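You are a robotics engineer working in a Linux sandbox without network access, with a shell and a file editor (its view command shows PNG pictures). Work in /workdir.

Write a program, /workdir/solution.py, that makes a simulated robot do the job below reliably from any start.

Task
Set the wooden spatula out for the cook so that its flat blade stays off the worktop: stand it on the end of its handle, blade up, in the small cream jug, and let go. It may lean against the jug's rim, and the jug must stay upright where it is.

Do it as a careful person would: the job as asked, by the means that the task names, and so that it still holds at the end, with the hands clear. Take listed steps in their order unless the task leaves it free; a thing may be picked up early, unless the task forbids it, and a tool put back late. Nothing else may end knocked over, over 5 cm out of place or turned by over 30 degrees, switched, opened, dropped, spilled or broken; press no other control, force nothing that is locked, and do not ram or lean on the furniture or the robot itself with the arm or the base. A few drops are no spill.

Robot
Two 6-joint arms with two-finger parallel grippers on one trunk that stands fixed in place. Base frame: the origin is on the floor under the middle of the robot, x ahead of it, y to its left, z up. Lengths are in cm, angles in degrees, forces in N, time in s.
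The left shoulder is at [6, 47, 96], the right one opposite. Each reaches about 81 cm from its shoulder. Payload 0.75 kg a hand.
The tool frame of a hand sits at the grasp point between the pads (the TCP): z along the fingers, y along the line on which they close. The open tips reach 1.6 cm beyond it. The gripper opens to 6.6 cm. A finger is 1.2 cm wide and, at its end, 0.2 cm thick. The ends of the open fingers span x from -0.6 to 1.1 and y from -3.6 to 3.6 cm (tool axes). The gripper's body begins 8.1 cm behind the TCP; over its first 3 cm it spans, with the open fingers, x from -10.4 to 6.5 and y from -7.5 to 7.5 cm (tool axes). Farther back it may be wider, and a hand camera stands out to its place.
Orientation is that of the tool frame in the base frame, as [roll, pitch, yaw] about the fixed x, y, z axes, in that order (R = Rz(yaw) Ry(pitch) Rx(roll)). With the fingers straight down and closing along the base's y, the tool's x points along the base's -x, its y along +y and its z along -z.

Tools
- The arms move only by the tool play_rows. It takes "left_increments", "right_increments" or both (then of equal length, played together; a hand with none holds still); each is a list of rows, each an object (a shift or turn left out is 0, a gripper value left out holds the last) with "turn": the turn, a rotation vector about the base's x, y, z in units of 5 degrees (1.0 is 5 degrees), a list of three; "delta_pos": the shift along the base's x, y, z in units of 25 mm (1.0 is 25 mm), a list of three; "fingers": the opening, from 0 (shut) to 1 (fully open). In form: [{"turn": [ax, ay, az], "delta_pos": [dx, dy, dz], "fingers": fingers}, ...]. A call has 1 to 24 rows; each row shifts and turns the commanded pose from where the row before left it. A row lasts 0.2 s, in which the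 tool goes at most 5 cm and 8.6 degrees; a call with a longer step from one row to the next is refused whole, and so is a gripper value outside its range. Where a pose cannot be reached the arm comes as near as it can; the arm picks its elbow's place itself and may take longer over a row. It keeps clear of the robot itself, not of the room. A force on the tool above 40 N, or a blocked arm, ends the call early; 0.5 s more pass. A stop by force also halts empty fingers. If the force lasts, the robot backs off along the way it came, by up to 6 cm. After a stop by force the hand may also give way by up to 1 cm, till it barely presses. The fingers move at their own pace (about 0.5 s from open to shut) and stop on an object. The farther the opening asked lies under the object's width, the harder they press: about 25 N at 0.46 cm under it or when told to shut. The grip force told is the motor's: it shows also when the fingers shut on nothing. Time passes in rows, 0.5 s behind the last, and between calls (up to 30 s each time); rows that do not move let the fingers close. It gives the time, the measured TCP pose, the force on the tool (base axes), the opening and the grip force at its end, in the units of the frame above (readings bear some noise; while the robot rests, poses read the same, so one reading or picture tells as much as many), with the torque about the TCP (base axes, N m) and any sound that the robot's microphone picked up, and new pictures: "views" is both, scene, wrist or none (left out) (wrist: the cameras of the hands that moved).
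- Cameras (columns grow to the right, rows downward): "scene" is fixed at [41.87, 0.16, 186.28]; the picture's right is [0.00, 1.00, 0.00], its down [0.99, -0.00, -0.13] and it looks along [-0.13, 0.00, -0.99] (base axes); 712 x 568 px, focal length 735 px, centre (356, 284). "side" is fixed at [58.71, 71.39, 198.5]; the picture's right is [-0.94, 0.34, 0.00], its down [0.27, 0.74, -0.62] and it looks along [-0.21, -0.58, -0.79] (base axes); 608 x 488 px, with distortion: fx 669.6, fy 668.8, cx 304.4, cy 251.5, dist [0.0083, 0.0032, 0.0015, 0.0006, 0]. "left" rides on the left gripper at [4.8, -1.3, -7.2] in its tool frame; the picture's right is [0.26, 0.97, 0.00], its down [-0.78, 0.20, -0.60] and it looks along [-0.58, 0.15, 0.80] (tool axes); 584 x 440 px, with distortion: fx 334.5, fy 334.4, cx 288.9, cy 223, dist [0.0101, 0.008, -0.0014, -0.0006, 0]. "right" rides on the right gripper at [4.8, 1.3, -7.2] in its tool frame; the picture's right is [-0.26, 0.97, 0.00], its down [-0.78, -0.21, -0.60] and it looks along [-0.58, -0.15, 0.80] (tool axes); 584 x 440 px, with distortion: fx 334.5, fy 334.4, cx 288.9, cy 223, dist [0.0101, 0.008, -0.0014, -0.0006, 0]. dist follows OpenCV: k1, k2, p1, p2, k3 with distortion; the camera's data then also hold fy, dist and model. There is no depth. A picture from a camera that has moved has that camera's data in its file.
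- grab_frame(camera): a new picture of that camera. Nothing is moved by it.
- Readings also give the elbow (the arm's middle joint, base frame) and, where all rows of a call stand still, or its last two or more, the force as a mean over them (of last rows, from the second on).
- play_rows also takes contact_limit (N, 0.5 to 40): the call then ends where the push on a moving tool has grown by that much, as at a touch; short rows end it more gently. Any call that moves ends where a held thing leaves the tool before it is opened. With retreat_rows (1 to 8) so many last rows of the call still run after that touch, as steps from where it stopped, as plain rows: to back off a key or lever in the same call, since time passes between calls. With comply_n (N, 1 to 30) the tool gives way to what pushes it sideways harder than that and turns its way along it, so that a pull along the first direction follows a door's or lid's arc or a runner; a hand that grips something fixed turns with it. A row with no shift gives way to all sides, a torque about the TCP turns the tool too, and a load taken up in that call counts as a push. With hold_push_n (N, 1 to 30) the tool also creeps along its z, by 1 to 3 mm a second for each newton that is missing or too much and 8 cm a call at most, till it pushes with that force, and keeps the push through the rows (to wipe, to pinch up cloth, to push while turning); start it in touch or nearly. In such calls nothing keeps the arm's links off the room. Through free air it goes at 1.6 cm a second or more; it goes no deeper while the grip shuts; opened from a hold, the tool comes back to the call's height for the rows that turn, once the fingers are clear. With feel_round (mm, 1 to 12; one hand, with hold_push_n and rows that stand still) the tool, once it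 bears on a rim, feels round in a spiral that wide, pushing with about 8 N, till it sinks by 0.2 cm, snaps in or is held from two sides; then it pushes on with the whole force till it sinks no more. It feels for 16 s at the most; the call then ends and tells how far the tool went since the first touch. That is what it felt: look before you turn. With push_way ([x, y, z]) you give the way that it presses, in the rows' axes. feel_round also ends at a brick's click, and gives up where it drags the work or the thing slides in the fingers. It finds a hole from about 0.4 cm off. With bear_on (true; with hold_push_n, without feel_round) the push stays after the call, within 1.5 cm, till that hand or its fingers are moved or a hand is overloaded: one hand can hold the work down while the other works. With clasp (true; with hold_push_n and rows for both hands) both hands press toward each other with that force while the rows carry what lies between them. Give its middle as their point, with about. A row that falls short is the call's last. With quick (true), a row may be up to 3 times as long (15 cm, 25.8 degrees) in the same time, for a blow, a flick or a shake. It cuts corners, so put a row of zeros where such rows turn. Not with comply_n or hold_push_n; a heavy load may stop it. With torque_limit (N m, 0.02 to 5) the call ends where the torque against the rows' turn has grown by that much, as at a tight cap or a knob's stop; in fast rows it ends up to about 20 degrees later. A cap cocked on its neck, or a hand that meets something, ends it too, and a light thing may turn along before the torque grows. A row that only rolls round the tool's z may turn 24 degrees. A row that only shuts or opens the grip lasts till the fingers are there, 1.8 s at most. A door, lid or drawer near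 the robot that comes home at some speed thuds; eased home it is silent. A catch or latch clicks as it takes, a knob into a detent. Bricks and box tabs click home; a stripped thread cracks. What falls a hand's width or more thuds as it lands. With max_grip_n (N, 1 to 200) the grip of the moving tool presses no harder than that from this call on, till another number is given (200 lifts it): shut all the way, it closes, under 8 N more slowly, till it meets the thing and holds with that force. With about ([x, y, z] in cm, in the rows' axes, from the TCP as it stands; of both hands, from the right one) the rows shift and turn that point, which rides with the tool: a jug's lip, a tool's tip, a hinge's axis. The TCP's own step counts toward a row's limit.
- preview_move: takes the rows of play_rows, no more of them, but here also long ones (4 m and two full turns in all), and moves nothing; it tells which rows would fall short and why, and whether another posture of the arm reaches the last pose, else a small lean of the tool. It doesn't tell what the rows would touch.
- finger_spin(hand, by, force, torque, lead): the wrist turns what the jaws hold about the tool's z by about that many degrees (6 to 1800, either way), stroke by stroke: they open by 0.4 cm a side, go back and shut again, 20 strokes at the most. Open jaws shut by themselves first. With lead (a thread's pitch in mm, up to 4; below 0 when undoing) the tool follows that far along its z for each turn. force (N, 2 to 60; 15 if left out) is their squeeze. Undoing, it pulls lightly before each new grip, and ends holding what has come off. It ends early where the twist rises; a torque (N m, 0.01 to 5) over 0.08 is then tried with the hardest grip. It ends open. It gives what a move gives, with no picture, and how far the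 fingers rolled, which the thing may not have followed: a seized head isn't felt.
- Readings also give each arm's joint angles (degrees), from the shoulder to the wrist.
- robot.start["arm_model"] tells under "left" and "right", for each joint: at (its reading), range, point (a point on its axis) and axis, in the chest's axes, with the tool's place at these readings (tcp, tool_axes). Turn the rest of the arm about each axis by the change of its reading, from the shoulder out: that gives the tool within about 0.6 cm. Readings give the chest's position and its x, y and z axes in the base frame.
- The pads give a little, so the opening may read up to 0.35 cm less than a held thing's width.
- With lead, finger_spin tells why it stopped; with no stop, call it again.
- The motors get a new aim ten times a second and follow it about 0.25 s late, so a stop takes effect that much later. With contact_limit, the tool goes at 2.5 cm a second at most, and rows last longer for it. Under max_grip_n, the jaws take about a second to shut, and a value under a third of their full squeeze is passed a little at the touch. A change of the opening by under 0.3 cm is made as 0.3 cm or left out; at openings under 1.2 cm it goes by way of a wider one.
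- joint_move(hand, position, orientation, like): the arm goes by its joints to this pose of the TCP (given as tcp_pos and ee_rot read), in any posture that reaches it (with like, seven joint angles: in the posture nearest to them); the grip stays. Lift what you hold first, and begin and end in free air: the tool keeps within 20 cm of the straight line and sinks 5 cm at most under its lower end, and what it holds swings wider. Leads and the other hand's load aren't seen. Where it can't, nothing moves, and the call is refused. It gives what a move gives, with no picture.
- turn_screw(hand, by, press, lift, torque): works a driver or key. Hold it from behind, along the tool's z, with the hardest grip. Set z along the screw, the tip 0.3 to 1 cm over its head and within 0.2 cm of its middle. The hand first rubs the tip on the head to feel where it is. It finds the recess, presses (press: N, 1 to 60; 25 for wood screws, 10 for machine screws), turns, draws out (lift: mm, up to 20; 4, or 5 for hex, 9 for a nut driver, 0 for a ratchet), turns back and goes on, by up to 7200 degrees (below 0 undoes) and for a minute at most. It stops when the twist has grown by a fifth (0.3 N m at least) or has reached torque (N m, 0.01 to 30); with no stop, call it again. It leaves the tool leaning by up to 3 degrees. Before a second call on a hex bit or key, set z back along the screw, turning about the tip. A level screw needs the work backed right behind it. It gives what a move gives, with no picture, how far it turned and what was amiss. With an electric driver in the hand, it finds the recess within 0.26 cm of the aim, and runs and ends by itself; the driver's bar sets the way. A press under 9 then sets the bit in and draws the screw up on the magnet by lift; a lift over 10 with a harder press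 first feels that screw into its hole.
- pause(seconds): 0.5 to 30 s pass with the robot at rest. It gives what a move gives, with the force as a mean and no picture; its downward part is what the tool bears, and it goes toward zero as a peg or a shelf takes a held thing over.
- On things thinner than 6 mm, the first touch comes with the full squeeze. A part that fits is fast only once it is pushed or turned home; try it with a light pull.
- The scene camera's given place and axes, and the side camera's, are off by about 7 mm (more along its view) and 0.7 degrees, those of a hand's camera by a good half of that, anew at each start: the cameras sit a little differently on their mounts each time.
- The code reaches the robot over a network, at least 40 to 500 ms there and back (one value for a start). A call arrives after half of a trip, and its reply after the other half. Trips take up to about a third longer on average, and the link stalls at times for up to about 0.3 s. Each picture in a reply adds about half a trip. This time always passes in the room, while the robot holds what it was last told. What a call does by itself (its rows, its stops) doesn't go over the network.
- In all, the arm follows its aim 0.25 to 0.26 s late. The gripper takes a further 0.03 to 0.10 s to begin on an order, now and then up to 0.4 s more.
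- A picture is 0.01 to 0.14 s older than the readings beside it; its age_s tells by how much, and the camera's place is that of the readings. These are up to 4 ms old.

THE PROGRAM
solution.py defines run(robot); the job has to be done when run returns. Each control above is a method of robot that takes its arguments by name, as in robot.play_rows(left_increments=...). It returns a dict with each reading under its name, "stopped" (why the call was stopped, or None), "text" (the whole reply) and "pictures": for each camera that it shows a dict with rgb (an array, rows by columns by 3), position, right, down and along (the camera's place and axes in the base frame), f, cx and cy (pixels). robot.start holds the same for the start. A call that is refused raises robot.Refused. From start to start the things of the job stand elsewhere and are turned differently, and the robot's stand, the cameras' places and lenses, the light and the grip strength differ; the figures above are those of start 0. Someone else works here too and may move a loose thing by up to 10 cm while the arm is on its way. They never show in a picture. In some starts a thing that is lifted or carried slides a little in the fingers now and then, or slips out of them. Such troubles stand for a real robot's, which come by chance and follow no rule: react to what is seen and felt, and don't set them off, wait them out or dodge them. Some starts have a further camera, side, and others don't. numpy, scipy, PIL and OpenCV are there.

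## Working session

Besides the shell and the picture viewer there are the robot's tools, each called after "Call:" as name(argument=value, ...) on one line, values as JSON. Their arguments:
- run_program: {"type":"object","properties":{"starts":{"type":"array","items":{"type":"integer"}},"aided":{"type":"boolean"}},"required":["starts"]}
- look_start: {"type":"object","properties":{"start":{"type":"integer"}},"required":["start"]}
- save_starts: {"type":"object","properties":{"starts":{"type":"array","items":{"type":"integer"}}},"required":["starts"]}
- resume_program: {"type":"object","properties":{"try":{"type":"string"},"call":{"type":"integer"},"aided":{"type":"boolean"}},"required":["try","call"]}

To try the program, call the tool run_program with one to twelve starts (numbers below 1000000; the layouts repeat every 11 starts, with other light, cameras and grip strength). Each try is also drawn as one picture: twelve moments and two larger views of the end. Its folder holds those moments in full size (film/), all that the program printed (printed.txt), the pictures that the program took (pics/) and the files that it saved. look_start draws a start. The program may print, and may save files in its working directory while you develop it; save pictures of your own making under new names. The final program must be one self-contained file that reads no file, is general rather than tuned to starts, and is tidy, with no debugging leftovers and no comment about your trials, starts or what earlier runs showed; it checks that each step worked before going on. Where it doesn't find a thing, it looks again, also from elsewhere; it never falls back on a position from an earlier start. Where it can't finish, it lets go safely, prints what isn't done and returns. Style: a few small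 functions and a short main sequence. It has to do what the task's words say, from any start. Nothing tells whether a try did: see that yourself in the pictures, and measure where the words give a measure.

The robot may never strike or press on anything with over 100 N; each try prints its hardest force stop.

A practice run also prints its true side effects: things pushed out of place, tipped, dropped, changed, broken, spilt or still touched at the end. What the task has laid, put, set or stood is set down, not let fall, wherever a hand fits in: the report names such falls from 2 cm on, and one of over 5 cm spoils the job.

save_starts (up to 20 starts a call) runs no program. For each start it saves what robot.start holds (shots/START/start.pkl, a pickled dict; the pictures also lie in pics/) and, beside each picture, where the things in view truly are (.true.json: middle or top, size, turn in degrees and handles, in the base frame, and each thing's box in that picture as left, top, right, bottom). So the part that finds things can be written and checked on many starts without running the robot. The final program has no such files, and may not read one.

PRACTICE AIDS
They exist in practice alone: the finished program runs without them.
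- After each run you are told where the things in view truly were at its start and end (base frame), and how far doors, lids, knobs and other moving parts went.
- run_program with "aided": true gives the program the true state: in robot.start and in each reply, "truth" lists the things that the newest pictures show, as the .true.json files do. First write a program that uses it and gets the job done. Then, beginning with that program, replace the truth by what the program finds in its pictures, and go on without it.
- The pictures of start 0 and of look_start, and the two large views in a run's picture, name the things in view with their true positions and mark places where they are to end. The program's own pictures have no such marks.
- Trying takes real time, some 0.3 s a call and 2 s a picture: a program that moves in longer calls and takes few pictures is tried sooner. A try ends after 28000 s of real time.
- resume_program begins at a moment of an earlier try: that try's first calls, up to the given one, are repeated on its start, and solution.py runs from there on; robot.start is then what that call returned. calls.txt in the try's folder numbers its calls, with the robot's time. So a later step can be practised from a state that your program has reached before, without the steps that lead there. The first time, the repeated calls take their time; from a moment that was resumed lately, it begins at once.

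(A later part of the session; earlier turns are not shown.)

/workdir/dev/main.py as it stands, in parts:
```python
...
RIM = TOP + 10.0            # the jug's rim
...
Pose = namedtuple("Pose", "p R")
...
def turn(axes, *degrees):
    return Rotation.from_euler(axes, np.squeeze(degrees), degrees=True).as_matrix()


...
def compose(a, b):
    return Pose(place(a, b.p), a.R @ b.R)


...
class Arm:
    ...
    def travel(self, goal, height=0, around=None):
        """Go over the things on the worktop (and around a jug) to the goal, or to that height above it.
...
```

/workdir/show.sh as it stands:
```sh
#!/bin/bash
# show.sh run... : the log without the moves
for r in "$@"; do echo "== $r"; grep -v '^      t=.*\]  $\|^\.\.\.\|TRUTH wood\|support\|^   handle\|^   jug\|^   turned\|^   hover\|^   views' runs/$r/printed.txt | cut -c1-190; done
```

```bash
cd /workdir && python3 - <<'EOF'
import pickle,numpy as np
from scipy.spatial.transform import Rotation as Ro
np.set_printoptions(precision=2,suppress=True,linewidth=200)
for run in ('013_start10','012_start120','012_start21'):
    print('==',run)
    L=pickle.load(open(f'runs/{run}/log.pkl','rb'))
    prev=None;n=0
    for name,r in L:
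        if name!='play_rows': continue
        g=r['left_finger_gap']
        if g<1.5 and (prev is None or prev>=1.5): n=0;print()
        prev=g
        if g<1.5 and n<3:
            n+=1
            t=[t for t in r.get('truth',[]) if t['name']=='wooden spatula' and 'centre' in t]
            R=Ro.from_euler('xyz',r['left_ee_rot'],degrees=True).as_matrix()
            extra=''
            if t:
                c=np.array(t[0]['centre']);h=np.array(t[0]['handles'][0]);a=(c-h)/np.linalg.norm(c-h)
                p=np.array(r['left_tcp_pos']); along=(p-c)@a+14.85
                extra=f"c={c} tilt={t[0]['tilt']} along={along:.1f} shaft in tool={R.T@(c+(along-14.85)*a-p)} axis in tool={R.T@a}"
            print(r['t'],'gap',g,'force',r['left_finger_force'],'z',r['left_tcp_pos'][2],'y_z',round(R[2,1],2),(r['stopped'] or '')[:22],extra)
EOF
```

```text
== 013_start10

95.0 gap 1.01 force 28.5 z 94.16 y_z 0.28  c=[56.5 18.4 92.9] tilt=0 along=17.4 shaft in tool=[0.23 0.02 1.3 ] axis in tool=[-0.98 -0.03  0.18]
100.1 gap 1.01 force 29.0 z 109.98 y_z 0.48  c=[ 55.4  19.1 108.5] tilt=15 along=17.2 shaft in tool=[0.22 0.   1.29] axis in tool=[-0.99 -0.02  0.17]
102.5 gap 1.01 force 28.5 z 98.39 y_z 0.34  c=[52.4 11.5 96.4] tilt=7 along=17.7 shaft in tool=[0.12 0.03 1.75] axis in tool=[-1.   -0.04  0.07]

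171.5 gap 0.97 force 28.8 z 94.24 y_z 0.29  c=[51.7 11.6 92.9] tilt=20 along=17.7 shaft in tool=[0.25 0.   1.38] axis in tool=[-0.98 -0.03  0.18]
176.3 gap 0.0 force 23.2 z 108.53 y_z 0.47 stopped in row 7 (left c=[51.8 10.8 92.9] tilt=0 along=16.6 shaft in tool=[ 4.3  -5.66 14.07] axis in tool=[-0.96 -0.15  0.23]
177.5 gap 0.0 force 23.0 z 109.86 y_z 0.49  c=[51.8 10.8 92.9] tilt=0 along=16.5 shaft in tool=[ 4.87 -6.33 15.14] axis in tool=[-0.96 -0.16  0.24]

235.2 gap 1.01 force 28.7 z 94.28 y_z 0.28  c=[51.2 11.  92.9] tilt=1 along=17.7 shaft in tool=[0.25 0.08 1.44] axis in tool=[-0.98 -0.03  0.17]
240.0 gap 1.01 force 29.2 z 109.86 y_z 0.5  c=[ 50.4  11.7 108.4] tilt=16 along=17.7 shaft in tool=[0.22 0.07 1.36] axis in tool=[-0.99 -0.03  0.16]
242.1 gap 1.01 force 28.6 z 99.16 y_z 0.35  c=[52.2 11.9 97.7] tilt=6 along=17.7 shaft in tool=[0.24 0.09 1.43] axis in tool=[-0.99 -0.02  0.17]

313.2 gap 1.01 force 29.0 z 94.23 y_z 0.28  c=[51.6 12.1 92.9] tilt=0 along=17.5 shaft in tool=[0.24 0.02 1.37] axis in tool=[-0.98 -0.03  0.18]
317.8 gap 0.0 force 22.5 z 106.53 y_z 0.45 stopped in row 6 (left c=[52.2 11.6 92.9] tilt=20 along=16.7 shaft in tool=[ 3.5  -4.54 12.49] axis in tool=[-0.97 -0.12  0.23]
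319.0 gap 0.0 force 21.9 z 110.0 y_z 0.5  c=[52.2 11.6 92.9] tilt=20 along=16.3 shaft in tool=[ 4.8  -6.47 15.27] axis in tool=[-0.96 -0.13  0.25]

370.8 gap 1.01 force 28.9 z 94.26 y_z 0.29  c=[51.5 11.7 92.9] tilt=1 along=17.7 shaft in tool=[0.24 0.05 1.41] axis in tool=[-0.98 -0.04  0.17]
376.1 gap 0.0 force 23.1 z 104.1 y_z 0.42 stopped in row 5 (left c=[52.  11.4 92.9] tilt=20 along=17.2 shaft in tool=[ 2.72 -3.38 10.44] axis in tool=[-0.97 -0.04  0.24]
377.6 gap 0.0 force 22.4 z 110.26 y_z 0.51  c=[52.  11.4 92.9] tilt=20 along=16.6 shaft in tool=[ 4.96 -6.61 15.48] axis in tool=[-0.96 -0.06  0.28]

434.6 gap 1.01 force 29.1 z 94.24 y_z 0.28  c=[51.4 11.6 92.9] tilt=17 along=17.8 shaft in tool=[0.24 0.15 1.42] axis in tool=[-0.99 -0.03  0.17]
439.6 gap 0.0 force 21.4 z 108.83 y_z 0.48 stopped in row 6 (left c=[51.7 10.4 92.9] tilt=0 along=16.3 shaft in tool=[ 4.07 -5.69 14.48] axis in tool=[-0.96 -0.17  0.2 ]
440.8 gap 0.0 force 21.9 z 109.86 y_z 0.49  c=[51.7 10.4 92.9] tilt=0 along=16.2 shaft in tool=[ 4.48 -6.2  15.33] axis in tool=[-0.96 -0.18  0.21]

498.3 gap 1.01 force 29.6 z 94.1 y_z 0.28  c=[51.2 10.7 92.9] tilt=0 along=17.9 shaft in tool=[0.   0.29 1.34] axis in tool=[-1.   -0.01  0.  ]
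503.2 gap 1.01 force 28.9 z 109.77 y_z 0.5  c=[ 50.3  11.5 108.5] tilt=15 along=17.7 shaft in tool=[-0.01  0.19  1.28] axis in tool=[-1.   -0.03 -0.01]
505.2 gap 1.01 force 29.1 z 99.1 y_z 0.36  c=[52.3 11.5 97.8] tilt=3 along=17.9 shaft in tool=[-0.02  0.35  1.43] axis in tool=[-1.   -0.01 -0.01]

573.5 gap 1.01 force 29.2 z 94.11 y_z 0.28  c=[51.7 12.1 92.9] tilt=0 along=17.9 shaft in tool=[-0.    0.3   1.35] axis in tool=[-1.   -0.02  0.  ]
579.2 gap 0.0 force 21.3 z 110.08 y_z 0.53 stopped in row 7 (left c=[49.6  8.9 92.9] tilt=0 along=14.2 shaft in tool=[ 0.41 -7.17 15.79] axis in tool=[-0.98 -0.2  -0.07]
580.2 gap 0.0 force 20.5 z 110.36 y_z 0.54  c=[49.6  8.9 92.9] tilt=0 along=14.2 shaft in tool=[ 0.45 -7.35 16.02] axis in tool=[-0.98 -0.2  -0.06]

635.0 gap 1.01 force 29.2 z 94.14 y_z 0.28  c=[49.2  9.3 92.9] tilt=1 along=18.2 shaft in tool=[-0.01  0.38  1.4 ] axis in tool=[-1.   -0.03 -0.  ]
639.0 gap 1.01 force 29.1 z 110.23 y_z 0.53  c=[ 48.1  10.3 109.2] tilt=16 along=18.1 shaft in tool=[-0.02  0.31  1.41] axis in tool=[-1.   -0.04 -0.01]
641.0 gap 1.01 force 29.1 z 98.65 y_z 0.35  c=[48.4  5.9 97.4] tilt=5 along=18.3 shaft in tool=[-0.02  0.38  1.48] axis in tool=[-1.   -0.03 -0.01]

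708.6 gap 1.01 force 28.8 z 94.21 y_z 0.28  c=[48.   6.3 92.9] tilt=1 along=18.1 shaft in tool=[-0.02  0.29  1.45] axis in tool=[-1.   -0.04 -0.01]
713.0 gap 1.01 force 28.9 z 110.07 y_z 0.53  c=[ 47.1   7.2 109.1] tilt=16 along=18.0 shaft in tool=[-0.01  0.47  1.5 ] axis in tool=[-1.   -0.02 -0.  ]
715.7 gap 1.01 force 29.3 z 98.86 y_z 0.35  c=[48.4 -0.3 97.5] tilt=4 along=18.3 shaft in tool=[0.01 0.35 1.71] axis in tool=[-1.   -0.03  0.01]
== 012_start120

60.9 gap 1.0 force 30.4 z 93.92 y_z 0.28  c=[51.6 12.  92.9] tilt=20 along=15.3 shaft in tool=[0.   0.19 1.12] axis in tool=[-1.   -0.01  0.  ]
63.6 gap 1.12 force 0.1 z 110.33 y_z 0.47  c=[ 51.1  13.3 104.5] tilt=34 along=15.8 shaft in tool=[ 0.41 -1.5   5.73] axis in tool=[-1.   -0.04  0.06]
65.1 gap 0.0 force 23.7 z 110.6 y_z 0.48 stopped in row 1 (left c=[54.5 12.8 92.9] tilt=180 along=15.2 shaft in tool=[ 2.96 -4.46 17.54] axis in tool=[-0.98 -0.17  0.12]

125.7 gap 1.0 force 30.3 z 94.03 y_z -0.24  c=[54.7 12.8 92.9] tilt=180 along=16.5 shaft in tool=[ 0.04 -0.22  1.22] axis in tool=[ 1.    0.02 -0.03]
128.5 gap 1.0 force 29.8 z 109.96 y_z -0.44  c=[ 54.   13.5 108.6] tilt=168 along=16.5 shaft in tool=[ 0.1  -0.2   1.31] axis in tool=[ 1.    0.02 -0.08]
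134.3 gap 1.0 force 29.7 z 122.28 y_z 0.42  c=[ 55.2   5.4 124.8] tilt=91 along=18.3 shaft in tool=[ 0.04 -0.99  0.2 ] axis in tool=[ 1.    0.03 -0.05]
== 012_start21

58.6 gap 0.99 force 33.2 z 93.97 y_z -0.26  c=[51.8 12.1 92.9] tilt=0 along=16.1 shaft in tool=[ 0.03 -0.15  1.15] axis in tool=[ 1.    0.   -0.03]
61.0 gap 1.01 force 33.0 z 109.97 y_z -0.45  c=[ 50.8  13.  108.8] tilt=15 along=16.0 shaft in tool=[ 0.04 -0.08  1.14] axis in tool=[ 1.    0.02 -0.03]
66.6 gap 1.01 force 32.9 z 122.32 y_z 0.36  c=[ 53.1   6.1 124.6] tilt=88 along=17.9 shaft in tool=[ 0.03 -1.18  0.22] axis in tool=[1.   0.02 0.01]
```

```bash
cd /workdir && grep -H 'left the tool' runs/*/printed.txt | cut -c1-175; grep -c 'touched' runs/*start10/printed.txt; python3 - <<'EOF'
import pickle
L=pickle.load(open('runs/013_start10/log.pkl','rb'))
for name,r in L:
    if name=='play_rows' and r['stopped']: print(r['text'][:900]); break
EOF
```

```text
runs/005_start3/printed.txt:      t=52.2 l p=[ 41.75  15.45 103.9 ] err=[0. 0. 0.] gap=0.0 F=[4.2, -3.5, 2.6] q=[  45   12   80   -8   72 -121] stopped in row 5 (left hand): t
runs/005_start3/printed.txt:      t=106.1 l p=[ 40.71  15.53 109.69] err=[0. 0. 0.] gap=0.0 F=[4.2, -4.2, 5.7] q=[  45    5   81   -7   70 -119] stopped in row 7 (left hand): 
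runs/006_start3/printed.txt:52.7 [42.1, 15.22, 95.19] [-177.8, -8.5, 11.8] 0.0 24.6 [([45.3, 16.3, 92.9], -167.0, 0)] stopped in row 1 (left hand): the held thing left the too
runs/008_start10/printed.txt:      t=116.5 l p=[ 41.2   10.78 105.71] err=[0. 0. 0.] gap=0.0 F=[2.9, -3.9, 2.8] q=[ 49  23  59  -9  88 -70] stopped in row 6 (left hand): the h
runs/008_start10/printed.txt:      t=170.3 l p=[ 40.02  10.22 106.02] err=[0. 0. 0.] gap=0.0 F=[3.6, -3.9, 2.3] q=[ 51  21  62 -10  86 -76] stopped in row 6 (left hand): the h
runs/008_start10/printed.txt:      t=223.7 l p=[ 39.04  10.67 109.63] err=[0. 0. 0.] gap=0.0 F=[2.0, -2.0, 3.0] q=[ 52  16  63 -10  85 -77] stopped in row 7 (left hand): the h
runs/008_start5/printed.txt:      t=45.9 l p=[ 43.7   25.25 110.91] err=[0. 0. 0.] gap=0.0 F=[-0.2, 0.9, 0.5] q=[ 34   5  76  -8  83 -62] stopped in row 8 (left hand): the hel
runs/011_start110/printed.txt:      t=57.1 l p=[ 41.55  17.19 108.31] err=[0. 0. 0.] gap=0.0 F=[8.7, -8.0, 8.9] q=[  40   10   74    0   81 -108] stopped in row 6 (left hand):
runs/011_start110/printed.txt:      t=112.7 l p=[ 41.24  17.07 110.51] err=[0. 0. 0.] gap=0.0 F=[-5.4, 4.8, -5.6] q=[  40    8   74    0   79 -107] stopped in row 7 (left hand
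runs/011_start120/printed.txt:      t=61.8 l p=[ 50.48  10.85 107.4 ] err=[0. 0. 0.] gap=0.0 F=[-15.4, 9.5, -9.5] q=[ 33  30  49  18  79 -64] stopped in row 7 (left hand): the
runs/011_start120/printed.txt:      t=120.9 l p=[ 49.92   9.21 105.72] err=[0. 0. 0.] gap=0.0 F=[-10.0, 7.1, -6.3] q=[ 35  33  47  18  80 -65] stopped in row 6 (left hand): th
runs/012_start120/printed.txt:      t=65.1 l p=[ 49.69  13.07 110.6 ] err=[0. 0. 0.] gap=0.0 F=[-5.2, 4.8, -4.9] q=[ 42  20  59 -11  71 -47] stopped in row 1 (left hand): the 
runs/013_start10/printed.txt:      t=176.3 l p=[ 49.33   9.76 108.53] err=[0. 0. 0.] gap=0.0 F=[-3.6, 2.7, -3.8] q=[ 40  21  62   2  63 -63] stopped in row 7 (left hand): the 
runs/013_start10/printed.txt:      t=317.8 l p=[ 49.97  10.3  106.53] err=[0. 0. 0.] gap=0.0 F=[-11.5, 9.8, -6.7] q=[ 39  23  63   2  63 -63] stopped in row 6 (left hand): the
runs/013_start10/printed.txt:      t=376.1 l p=[ 49.96   9.44 104.1 ] err=[0. 0. 0.] gap=0.0 F=[-7.0, 4.9, -4.4] q=[ 40  25  63   2  63 -66] stopped in row 5 (left hand): the 
runs/013_start10/printed.txt:      t=439.6 l p=[ 49.12   9.92 108.83] err=[0. 0. 0.] gap=0.0 F=[-4.0, 3.5, -3.4] q=[ 40  21  62   2  64 -66] stopped in row 6 (left hand): the 
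runs/013_start10/printed.txt:      t=579.2 l p=[ 48.31  10.98 110.08] err=[0. 0. 0.] gap=0.0 F=[-3.4, 1.7, -2.7] q=[ 41  19  63  -3  66 -79] stopped in row 7 (left hand): the 
runs/008_start10/printed.txt:7
runs/009_start10/printed.txt:0
runs/010_start10/printed.txt:0
runs/012_start10/printed.txt:9
runs/013_start10/printed.txt:28
t: 176.3
left_tcp_pos: [49.33, 9.76, 108.53]
left_ee_rot: [150.4, 16.1, 73.0]
left_wrist_force: [-3.6, 2.7, -3.8]
left_moment: [-0.12, -0.29, 0.08]
left_finger_gap: 0.0
left_finger_force: 23.2
left_joint angles: [40.1, 21.2, 0.0, 62.3, 1.8, 63.3, -62.9]
left_elbow: [18.51, 36.39, 121.8]
right_tcp_pos: [28.68, -38.05, 116.05]
right_ee_rot: [168.1, 15.3, -125.1]
right_wrist_force: [-0.2, 1.2, -0.8]
right_moment: [0.0, -0.26, -0.14]
right_finger_gap: 6.59
right_finger_force: 0.1
right_joint angles: [5.8, -21.5, 0.0, 94.4, 20.0, 105.4, -45.1]
right_elbow: [0.61, -47.58, 126.1]
left joints allow a turn about the tool's z of: [110.0, -230.0]
chest position: [0.02, -0.01, 96.0]
chest axes: [[1.0, 0.0, 0.0], [0.0, 1.0, 0.0], [0.0, 0.0, 1.0]]
stopped in row 7 (left hand): the held thing left the tool; the commanded pose is now the measured one
```

```bash
cd /workdir && cat > dev/inject_jug.py <<'EOF'


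_sij = stand_in_jug
_lu = line_up
RNG = np.random.default_rng()
DONE = []
def stand_in_jug(arm, scene):
    if 'a' not in DONE:
        DONE.append('a')
        by = turn('Z', RNG.uniform(0, 360))[:, 0] * 9.5
        print('INJECT mouth offset', by)
        scene.mouth = scene.mouth + by
    return _sij(arm, scene)

def line_up(arm, scene):
    goal, views = _lu(arm, scene)
    if 'b' not in DONE:
        DONE.append('b')
        by = turn('Z', RNG.uniform(60, 120))[:, 0] * 9
        print('INJECT late offset', by)
        scene.mouth = scene.mouth + by
        goal = Pose(goal.p + by, goal.R)
        arm.travel(compose(goal, arm.grasp), RIM + 4)
    return goal, views
EOF
cat dev/main.py dev/debug.py dev/inject_jug.py > solution.py
```

```text
(no output)
```

Call:
run_program(starts=[12,15,17,19], aided=true)

```text
start 12: the program ran to its end; ended at 314 s after 152 calls; force stops 0; side effects: none; picture: runs/014_start12/film.png
truly, at the start (base frame, cm): wooden spatula middle [47.5, 19.1, 92.9], turned 99.0 degrees; milk jug top [50.8, -6.3, 93.1], turned 137.0 degrees; milk jug middle [49.5, -5.1, 97.3], turned 137.0 degrees; clear clip box middle [69.0, 7.1, 96.9], turned -90.0 degrees
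truly, at the end (base frame, cm): wooden spatula middle [50.6, -2.1, 106.6], turned 94.0 degrees; milk jug top [50.8, -6.3, 93.1], turned 137.0 degrees; milk jug middle [49.5, -5.1, 97.3], turned 137.0 degrees; clear clip box middle [69.0, 7.1, 96.9], turned -90.0 degrees; kitchen scale tare button middle [63.9, -45.4, 94.2], slid to -0.0 (shut 0.0, open 0.2); kitchen scale middle [72.5, -39.9, 93.2], turned -90.0 degrees; grey-blue bowl middle [70.0, -15.9, 96.5], turned -90.0 degrees; small baking tray middle [73.5, 38.1, 93.5], turned -88.0 degrees; front lid clip middle [82.5, 5.1, 92.9], turned to 0.0 degrees (shut 0.0, open 90.0)
truly, parts that move: kitchen scale tare button slides from 0 (shut) to 2 (open) mm: -0 at the start, -0 to -0 on the way, -0 at the end; cutlery drawer slides from 0 (shut) to 420 (open) mm: 0 at the start, 0 to 0 on the way, 0 at the end; front lid clip turns from 0 (shut) to 90 (open) degrees: 0 at the start, 0 to 0 on the way, 0 at the end; left lid clip turns from 0 (shut) to 90 (open) degrees: 0 at the start, 0 to 0 on the way, 0 at the end; right lid clip turns from 0 (shut) to 90 (open) degrees: 0 at the start, 0 to 0 on the way, 0 at the end
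    t=295.6 r p=[ 25.93  -8.12 118.98] err=[-0.2 -0.3  0.6] gap=6.6 F=[-1.4, -7.4, -2.6] q=[ 72   5  63 -21  91  65]  
   jug [0.53, 0.49] [ 52.25  -6.58 102.51]
   handle 3.92 [ 52.08  -5.09 109.76] [-0.02  0.16  0.99]
   TRUTH wooden spatula [50.6, -2.1, 106.6] 94.0 116
      t=300.5 l p=[ 50.05  -4.96 111.5 ] err=[-0.2  0.1 -0. ] gap=6.6 F=[-1.0, 1.2, 3.6] q=[ 38  36  60  88  42 -94]  
      t=305.2 l p=[ 47.42  14.3  112.79] err=[ 0.6 -0.3 -1.7] gap=6.6 F=[18.1, -8.5, -0.5] q=[  19   12   96   92   62 -106]  
   jug [0.55, 0.5] [ 52.25  -6.59 102.51]
   handle 3.89 [ 50.88  -1.44 108.06] [-0.09  0.46  0.88]
      t=308.0 r p=[ 25.92  -7.97 118.82] err=[-0.2 -0.1  0.5] gap=6.6 F=[-1.2, -5.7, -2.6] q=[ 73   6  63 -22  91  65]  
      t=313.3 r p=[ 46.28 -34.57 115.32] err=[-0.2 -0.4  0.6] gap=6.6 F=[-10.3, 0.3, -4.9] q=[  1  15  60  38 108 -71]  
   jug [0.56, 0.52] [ 49.71  -5.22 102.77]
   handle 3.63 [ 48.39  -5.1  110.07] [-0.11  0.01  0.99]
Done: the spatula stands in the jug.
.........................................................................................................................................................................................................................................................................................................................................................................................................................................................................................................................................................................................................................................................................................................................................................................................................................................................................................................................................................................................................................................................................................................................................................................................................................................................................................................................................................................................................................................................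...................................................................................................

start 15: the program ran to its end; ended at 206 s after 129 calls; force stops 0; side effects: none; picture: runs/014_start15/film.png
truly, at the start (base frame, cm): wooden spatula middle [38.6, 20.9, 92.9], turned -99.0 degrees; milk jug top [48.6, -15.1, 93.1], turned 123.0 degrees; milk jug middle [47.6, -13.6, 97.3], turned 123.0 degrees; clear clip box middle [64.0, 2.3, 96.9], turned -90.0 degrees; grey-blue bowl middle [65.0, -20.7, 96.5], turned -90.0 degrees
truly, at the end (base frame, cm): wooden spatula middle [47.9, -10.9, 106.6], turned 100.0 degrees; milk jug top [48.6, -15.1, 93.1], turned 123.0 degrees; kitchen scale tare button middle [58.9, -50.2, 94.2], slid to -0.0 (shut 0.0, open 0.2); clear clip box middle [64.0, 2.3, 96.9], turned -90.0 degrees; milk jug middle [47.6, -13.6, 97.3], turned 123.0 degrees; kitchen scale middle [67.5, -44.7, 93.2], turned -90.0 degrees; grey-blue bowl middle [65.0, -20.7, 96.5], turned -90.0 degrees; front lid clip middle [77.5, 0.3, 92.9], turned to 0.0 degrees (shut 0.0, open 90.0); small baking tray middle [68.5, 33.3, 93.5], turned -88.0 degrees
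truly, parts that move: kitchen scale tare button slides from 0 (shut) to 2 (open) mm: -0 at the start, -0 to -0 on the way, -0 at the end; front lid clip turns from 0 (shut) to 90 (open) degrees: 0 at the start, 0 to 0 on the way, 0 at the end; right lid clip turns from 0 (shut) to 90 (open) degrees: 0 at the start, 0 to 0 on the way, 0 at the end; left lid clip turns from 0 (shut) to 90 (open) degrees: 0 at the start, 0 to 0 on the way, 0 at the end
=190.5 r p=[ 25.84 -13.23 122.41] err=[-0.2 -0.3  0.7] gap=6.6 F=[-4.2, -11.9, -12.4] q=[ 66   2  58 -12 101  59]  
   jug [0.57, 0.52] [ 46.2  -13.89 102.46]
   handle 4.16 [ 45.93 -11.2  109.51] [-0.01  0.17  0.99]
   TRUTH wooden spatula [47.9, -10.9, 106.6] 100.0 115
      t=194.6 l p=[ 49.62  -8.92 113.3 ] err=[ 0.1  0.2 -0.1] gap=6.57 F=[-4.9, 4.9, 2.6] q=[ 43  39  56  97  33 -93]  
      t=199.0 l p=[ 45.09   9.86 115.07] err=[ 0.7 -0.4 -1.3] gap=6.57 F=[16.5, -11.1, 0.7] q=[  27    8  100  105   51 -107]  
   jug [0.57, 0.52] [ 46.19 -13.95 102.55]
   handle 4.02 [ 44.95  -9.43 108.5 ] [-0.09  0.43  0.9 ]
      t=201.0 r p=[ 25.87 -13.13 122.43] err=[-0.1 -0.2  0.8] gap=6.6 F=[-2.4, -5.8, -4.1] q=[ 66   2  58 -12 101  59]  
      t=205.8 r p=[ 44.24 -39.48 115.26] err=[-0.1 -0.3  0.6] gap=6.6 F=[-7.6, 1.7, -3.4] q=[ -6  11  66  38 110 -78]  
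   jug [0.6, 0.56] [ 48.42 -14.04 105.9 ]
   handle 4.19 [ 47.01 -13.86 113.2 ] [-0.1   0.01  1.  ]
Done: the spatula stands in the jug.
............................................................................................................................................................................................................................................................................................................................................................................................................................................................................................................................................................................................................................................................................................................................................................................................................................................................................................................................................................................................................................................................................................................................................................................................................................................................................................................................................................................................................................................................................................................................................................

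start 17: the program ran to its end; ended at 235 s after 136 calls; force stops 0; side effects: none; picture: runs/014_start17/film.png
truly, at the start (base frame, cm): wooden spatula middle [39.9, 8.9, 92.9], turned -102.0 degrees; milk jug top [36.8, -13.0, 93.1], turned -95.0 degrees; milk jug middle [36.6, -14.8, 97.3], turned -95.0 degrees; clear clip box middle [69.0, -9.6, 96.9], turned -90.0 degrees; grey-blue bowl middle [70.0, -32.6, 96.5], turned -90.0 degrees
truly, at the end (base frame, cm): wooden spatula middle [36.8, -8.0, 106.3], turned 95.0 degrees; milk jug top [36.8, -13.0, 93.1], turned -95.0 degrees; milk jug middle [36.7, -14.8, 97.3], turned -95.0 degrees; clear clip box middle [69.0, -9.6, 96.9], turned -90.0 degrees; grey-blue bowl middle [70.0, -32.6, 96.5], turned -90.0 degrees; small baking tray middle [73.5, 21.4, 93.5], turned -88.0 degrees
truly, parts that move: cutlery drawer slides from 0 (shut) to 420 (open) mm: 0 at the start, 0 to 0 on the way, 0 at the end
8 -82]  
      t=216.7 r p=[ 12.58 -12.2  121.97] err=[-0.1 -0.   0.3] gap=6.59 F=[-0.2, -3.6, -0.1] q=[ 90  -3  65 -20 105  81]  
   jug [0.62, 0.58] [ 34.98 -12.76 102.19]
   handle 3.86 [ 34.87 -10.69 109.43] [-0.    0.09  1.  ]
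   TRUTH wooden spatula [36.8, -8.0, 106.3] 95.0 115
      t=221.7 l p=[ 36.19  -9.58 108.43] err=[0.1 0.2 0.6] gap=6.55 F=[2.1, -4.1, 2.0] q=[ 54  25  88 123  34  49]  
      t=226.4 l p=[ 34.04   9.96 110.28] err=[ 0.4 -0.1 -0.6] gap=6.55 F=[9.8, -9.9, -2.6] q=[ 34  -3 122 111  52  55]  
   jug [0.66, 0.62] [ 34.98 -12.76 102.19]
   handle 4.26 [ 33.64  -7.88 107.91] [-0.09  0.45  0.89]
      t=228.6 r p=[ 12.53 -12.05 121.85] err=[-0.2  0.1  0.2] gap=6.59 F=[0.7, -5.4, -5.1] q=[ 90  -3  65 -20 105  81]  
      t=234.2 r p=[ 30.7  -38.62 115.34] err=[-0.2 -0.1  0.6] gap=6.59 F=[-0.6, 1.8, 1.3] q=[ -7 -16  97  37 107 -82]  
   jug [0.67, 0.62] [ 37.51 -13.3  103.56]
   handle 4.3 [ 36.6 -13.1 110.9] [-0.11  0.02  0.99]
Done: the spatula stands in the jug.
............................................................................................................................................................................................................................................................................................................................................................................................................................................................................................................................................................................................................................................................................................................................................................................................................................................................................................................................................................................................................................................................................................................................................................................................................................................................................................................................................................................................................................................................................................................................................................

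start 19: the program ran to its end; ended at 297 s after 142 calls; force stops 0; side effects: none; picture: runs/014_start19/film.png
truly, at the start (base frame, cm): wooden spatula middle [43.2, 25.6, 92.9], turned 115.0 degrees; milk jug middle [47.9, -3.8, 97.3], turned 64.0 degrees; clear clip box middle [69.0, -1.8, 96.9], turned -90.0 degrees
truly, at the end (base frame, cm): wooden spatula middle [47.0, -9.9, 106.5], turned -88.0 degrees; milk jug top [47.1, -5.4, 93.1], turned 64.0 degrees; milk jug middle [47.9, -3.8, 97.3], turned 64.0 degrees; clear clip box middle [69.0, -1.8, 96.9], turned -90.0 degrees; grey-blue bowl middle [70.0, -24.8, 96.5], turned -90.0 degrees; small baking tray middle [73.5, 29.2, 93.5], turned -88.0 degrees; kitchen scale middle [72.5, -48.8, 93.2], turned -90.0 degrees
truly, parts that move: kitchen scale tare button slides from 0 (shut) to 2 (open) mm: -0 at the start, -0 to -0 on the way, -0 at the end; cutlery drawer slides from 0 (shut) to 420 (open) mm: 0 at the start, 0 to 0 on the way, 0 at the end; front lid clip turns from 0 (shut) to 90 (open) degrees: 0 at the start, 0 to 0 on the way, 0 at the end

      t=277.0 r p=[ 19.21  -2.72 115.48] err=[-0.3 -0.3  0.8] gap=6.59 F=[0.2, -3.7, 4.0] q=[ 87  10  66 -33  88  80]  
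   jug [0.55, 0.5] [ 45.44  -3.73 100.36]
   handle 4.25 [ 45.39  -4.72 107.49] [-0.01 -0.14  0.99]
   TRUTH wooden spatula [47.0, -9.9, 106.5] -88.0 64
      t=282.5 l p=[ 47.56  -4.34 110.43] err=[-0.2  0.1 -0.2] gap=6.59 F=[3.0, -1.9, 4.7] q=[ 39  31  69  88  42 -97]  
      t=287.3 l p=[ 45.11  15.23 112.41] err=[ 0.5 -0.1 -1.2] gap=6.59 F=[16.9, -7.3, 0.6] q=[  19    8  101   89   62 -105]  
   jug [0.55, 0.5] [ 45.45  -3.72 100.35]
   handle 4.03 [ 44.38  -8.97 105.95] [-0.07 -0.44  0.9 ]
      t=290.4 r p=[ 19.12  -2.61 115.26] err=[-0.4 -0.2  0.6] gap=6.59 F=[0.7, -3.6, -0.1] q=[ 87  10  67 -33  88  80]  
      t=296.1 r p=[ 41.18 -28.97 115.75] err=[-0.3 -0.3  1. ] gap=6.59 F=[1.2, 1.6, 5.5] q=[ 10   5  73  37 100 -66]  
   jug [0.66, 0.61] [ 48.06  -4.28 104.1 ]
   handle 4.48 [ 50.07  -4.9  111.23] [ 0.18 -0.05  0.98]
Done: the spatula stands in the jug.
............................................................................................................................................................................................................................................................................................................................................................................................................................................................................................................................................................................................................................................................................................................................................................................................................................................................................................................................................................................................................................................................................................................................................................................................................................................................................................................................................................................................................................................................................................................................................................
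```

```bash
cd /workdir && ./show.sh 014_start12 014_start15 014_start17 014_start19 | grep -v '^       \[\|   wrist\|   L '
```

```text
== 014_start12
   TRUTH milk jug [49.5, -5.1, 97.3] 137.0 0
plan 0.33 left [18.18  0.    1.03] [49.69  5.45 92.85] 98.38 [ 50.49  -4.87 102.3 ]
Setback: the spatula is not where it was seen
plan 0.33 left [18.18  0.    1.03] [55.48  2.5  92.85] 97.8 [ 50.45  -4.88 102.3 ]
   touched -0.03
   touched -0.09
INJECT mouth offset [-0.97  9.45  0.  ]
   entry 0.3 (np.float64(-74.309342033844), -8)
   sight [-3.86 12.35  7.83] misfit 0.45 axis [-0.2   0.1   0.97]
   TRUE offset [-2.81 11.73  8.2 ] error [-1.05  0.62 -0.37] axis error [-2.07  1.09 -0.49]
   off course [-2.37 11.07  0.07]
   entry 0.37 (np.float64(-80.09721631137171), 8)
   sight [0.85 0.06 3.94] misfit 0.01 axis [-0.16  0.26  0.95]
   TRUE offset [ 1.   -0.55  4.18] error [-0.15  0.61 -0.24] axis error [-1.51  1.91 -0.72]
   off course [1.33 0.06 0.  ]
   sight [-0.63  0.1   5.66] misfit 0.32 axis [-0.2   0.25  0.95]
   TRUE offset [-0.56 -0.34  5.71] error [-0.07  0.44 -0.05] axis error [-3.08  1.29 -0.88]
   off course [ 0.06 -0.09  0.  ]
INJECT late offset [-0.4   8.99  0.  ]
   touched -0.91
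   entry 0.22 (np.float64(-65.76646566985268), -8)
   sight [-3.41 10.59  5.86] misfit 0.27 axis [-0.08  0.05  1.  ]
   TRUE offset [-2.47 10.25  6.28] error [-0.94  0.34 -0.42] axis error [-0.84  2.67 -0.12]
   off course [-2.33  9.49  0.04]
   entry 0.33 (np.float64(-80.55119785614139), 8)
   sight [0.42 0.18 4.98] misfit 0.31 axis [-0.2   0.26  0.94]
   TRUE offset [ 0.81 -0.33  4.98] error [-0.39  0.5  -0.  ] axis error [-1.13  2.16 -0.78]
   off course [1.03 0.07 0.  ]
   sight [-0.53  0.2   4.2 ] misfit 0.17 axis [-0.18  0.25  0.95]
   TRUE offset [-0.41 -0.2   4.39] error [-0.12  0.4  -0.19] axis error [-1.21  2.32 -0.78]
   off course [-0.02  0.16  0.  ]
   touched -0.53
Done: the spatula stands in the jug.
== 014_start15
   TRUTH milk jug [47.6, -13.6, 97.3] 123.0 0
plan 0.62 left [18.18  0.    1.03] [40.24 36.46 92.85] -99.25 [ 48.36 -14.84 102.3 ]
   touched -0.01
   touched -0.04
INJECT mouth offset [-1.77  9.33  0.  ]
   entry 0.25 (np.float64(-72.30414290947488), -8)
   sight [-2.68  9.15  7.04] misfit 0.22 axis [-0.22  0.04  0.98]
   TRUE offset [-2.56  9.37  6.52] error [-0.12 -0.22  0.52] axis error [-0.36 -1.66  0.01]
   off course [-1.63  7.83  0.02]
   entry 0.34 (np.float64(-73.9831673480157), 8)
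   sight [-0.88  0.26  2.71] misfit 0.13 axis [-0.15  0.26  0.96]
   TRUE offset [-1.    0.43  2.94] error [ 0.12 -0.17 -0.23] axis error [-0.16 -0.43  0.09]
   off course [-0.65  0.32  0.  ]
INJECT late offset [-0.41  8.99  0.  ]
   touched -0.94
   entry 0.3 (np.float64(-69.67949538403532), -8)
   sight [-0.94 10.04  8.8 ] misfit 0.09 axis [-0.11  0.04  0.99]
   TRUE offset [-0.64 10.46  8.31] error [-0.3  -0.42  0.49] axis error [ 1.   -1.23  0.19]
   off course [0.46 8.52 0.02]
   entry 0.33 (np.float64(-74.36962207016683), 8)
   sight [-1.25  0.1   2.72] misfit 0.12 axis [-0.17  0.21  0.96]
   TRUE offset [-1.1   0.5   2.76] error [-0.15 -0.4  -0.04] axis error [-0.33 -2.57  0.58]
   off course [-1.01  0.15  0.  ]
   sight [-0.56  0.22  4.91] misfit 0.03 axis [-0.17  0.26  0.95]
   TRUE offset [-0.63  0.56  5.14] error [ 0.07 -0.35 -0.23] axis error [-1.22 -2.64  0.59]
   off course [-0.09  0.07  0.  ]
   touched -0.11
Done: the spatula stands in the jug.
== 014_start17
   TRUTH milk jug [36.6, -14.8, 97.3] -95.0 0
plan 0.92 left [16.18  0.    1.03] [43.46 24.74 92.85] -102.41 [ 36.62 -10.6  102.3 ]
   touched 0.23
   touched 0.21
INJECT mouth offset [-9.47 -0.78  0.  ]
   entry 0.3 (np.float64(-80.06816549136097), 8)
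   sight [-10.02   2.84   8.84] misfit 0.15 axis [-0.14  0.35  0.93]
   TRUE offset [-10.31   2.68   8.68] error [0.3  0.16 0.16] axis error [-0.74 -1.75  0.58]
   off course [-9.33  1.62  0.01]
   entry 0.32 (np.float64(-82.7627852381994), 8)
   sight [-0.76  0.52  3.57] misfit 0.13 axis [-0.1   0.26  0.96]
   TRUE offset [-0.76  0.6   3.71] error [ 0.   -0.08 -0.14] axis error [ 0.88 -1.79  0.62]
   off course [-0.41  0.4   0.  ]
INJECT late offset [-0.49  8.99  0.  ]
   touched -0.74
   entry 0.31 (np.float64(-69.30724010537591), 8)
   sight [-0.64 10.38  8.52] misfit 0.03 axis [-0.21  0.34  0.91]
   TRUE offset [-1.24 10.71  8.38] error [ 0.6  -0.33  0.14] axis error [ 0.92 -1.11  0.65]
   off course [0.3  9.3  0.04]
   entry 0.33 (np.float64(-83.40828359786288), 8)
   sight [-1.25  0.79  3.77] misfit 0.09 axis [-0.13  0.27  0.95]
   TRUE offset [-1.32  0.91  3.84] error [ 0.07 -0.12 -0.07] axis error [ 0.24 -1.22  0.4 ]
   off course [-0.88  0.63  0.  ]
   sight [-0.57  0.82  5.7 ] misfit 0.17 axis [-0.15  0.3   0.94]
   TRUE offset [-0.57  0.9   5.94] error [-0.   -0.08 -0.24] axis error [ 0.36 -1.06  0.41]
   off course [-0.    0.41  0.  ]
   touched -0.04
Done: the spatula stands in the jug.
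== 014_start19
   TRUTH milk jug [47.9, -3.8, 97.3] 64.0 0
plan 0.34 left [18.18  0.    1.03] [49.53 11.53 92.85] 114.45 [ 47.58  -4.34 102.3 ]
   touched 0.16
   touched 0.14
INJECT mouth offset [-4.15  8.54  0.  ]
   entry 0.31 (np.float64(-78.81173691028715), -8)
   sight [-5.69 11.49  8.03] misfit 0.06 axis [-0.17 -0.1   0.98]
   TRUE offset [-6.22 12.23  7.2 ] error [ 0.53 -0.74  0.83] axis error [ 0.78 -3.87 -0.12]
   off course [-4.06  9.94  0.1 ]
   entry 0.37 (np.float64(-81.05083802810697), -8)
   sight [-1.41  1.41  3.59] misfit 0.13 axis [-0.14 -0.    0.99]
   TRUE offset [-1.43  1.88  3.54] error [ 0.03 -0.47  0.05] axis error [ 0.48 -3.81  0.19]
   off course [-0.78  0.53  0.  ]
   sight [-0.78  1.01  5.31] misfit 0.06 axis [-0.15  0.01  0.99]
   TRUE offset [-1.03  1.88  5.24] error [ 0.26 -0.87  0.07] axis error [-0.5  -3.18  0.04]
   off course [ 0.07 -0.05  0.  ]
INJECT late offset [-1.25  8.91  0.  ]
   touched -0.79
   entry 0.36 (np.float64(-75.70897590033606), -8)
   sight [-2.15 10.31  8.86] misfit 0.09 axis [-0.22  0.03  0.98]
   TRUE offset [-2.88 11.32  8.  ] error [ 0.73 -1.01  0.86] axis error [ 0.76 -3.2   0.35]
   off course [-0.31  8.8   0.04]
   entry 0.46 (np.float64(-80.9294665525195), -8)
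   sight [-1.61  1.5   2.83] misfit 0.11 axis [-0.13 -0.01  0.99]
   TRUE offset [-1.77  1.98  2.81] error [ 0.16 -0.48  0.03] axis error [-0.19 -4.08  0.1 ]
   off course [-1.07  0.69  0.  ]
   sight [-0.63  1.11  5.22] misfit 0.05 axis [-0.15  0.01  0.99]
   TRUE offset [-0.76  1.63  5.3 ] error [ 0.14 -0.52 -0.08] axis error [ 0.73 -4.25  0.31]
   off course [0.22 0.06 0.  ]
   touched 0.04
Done: the spatula stands in the jug.
```

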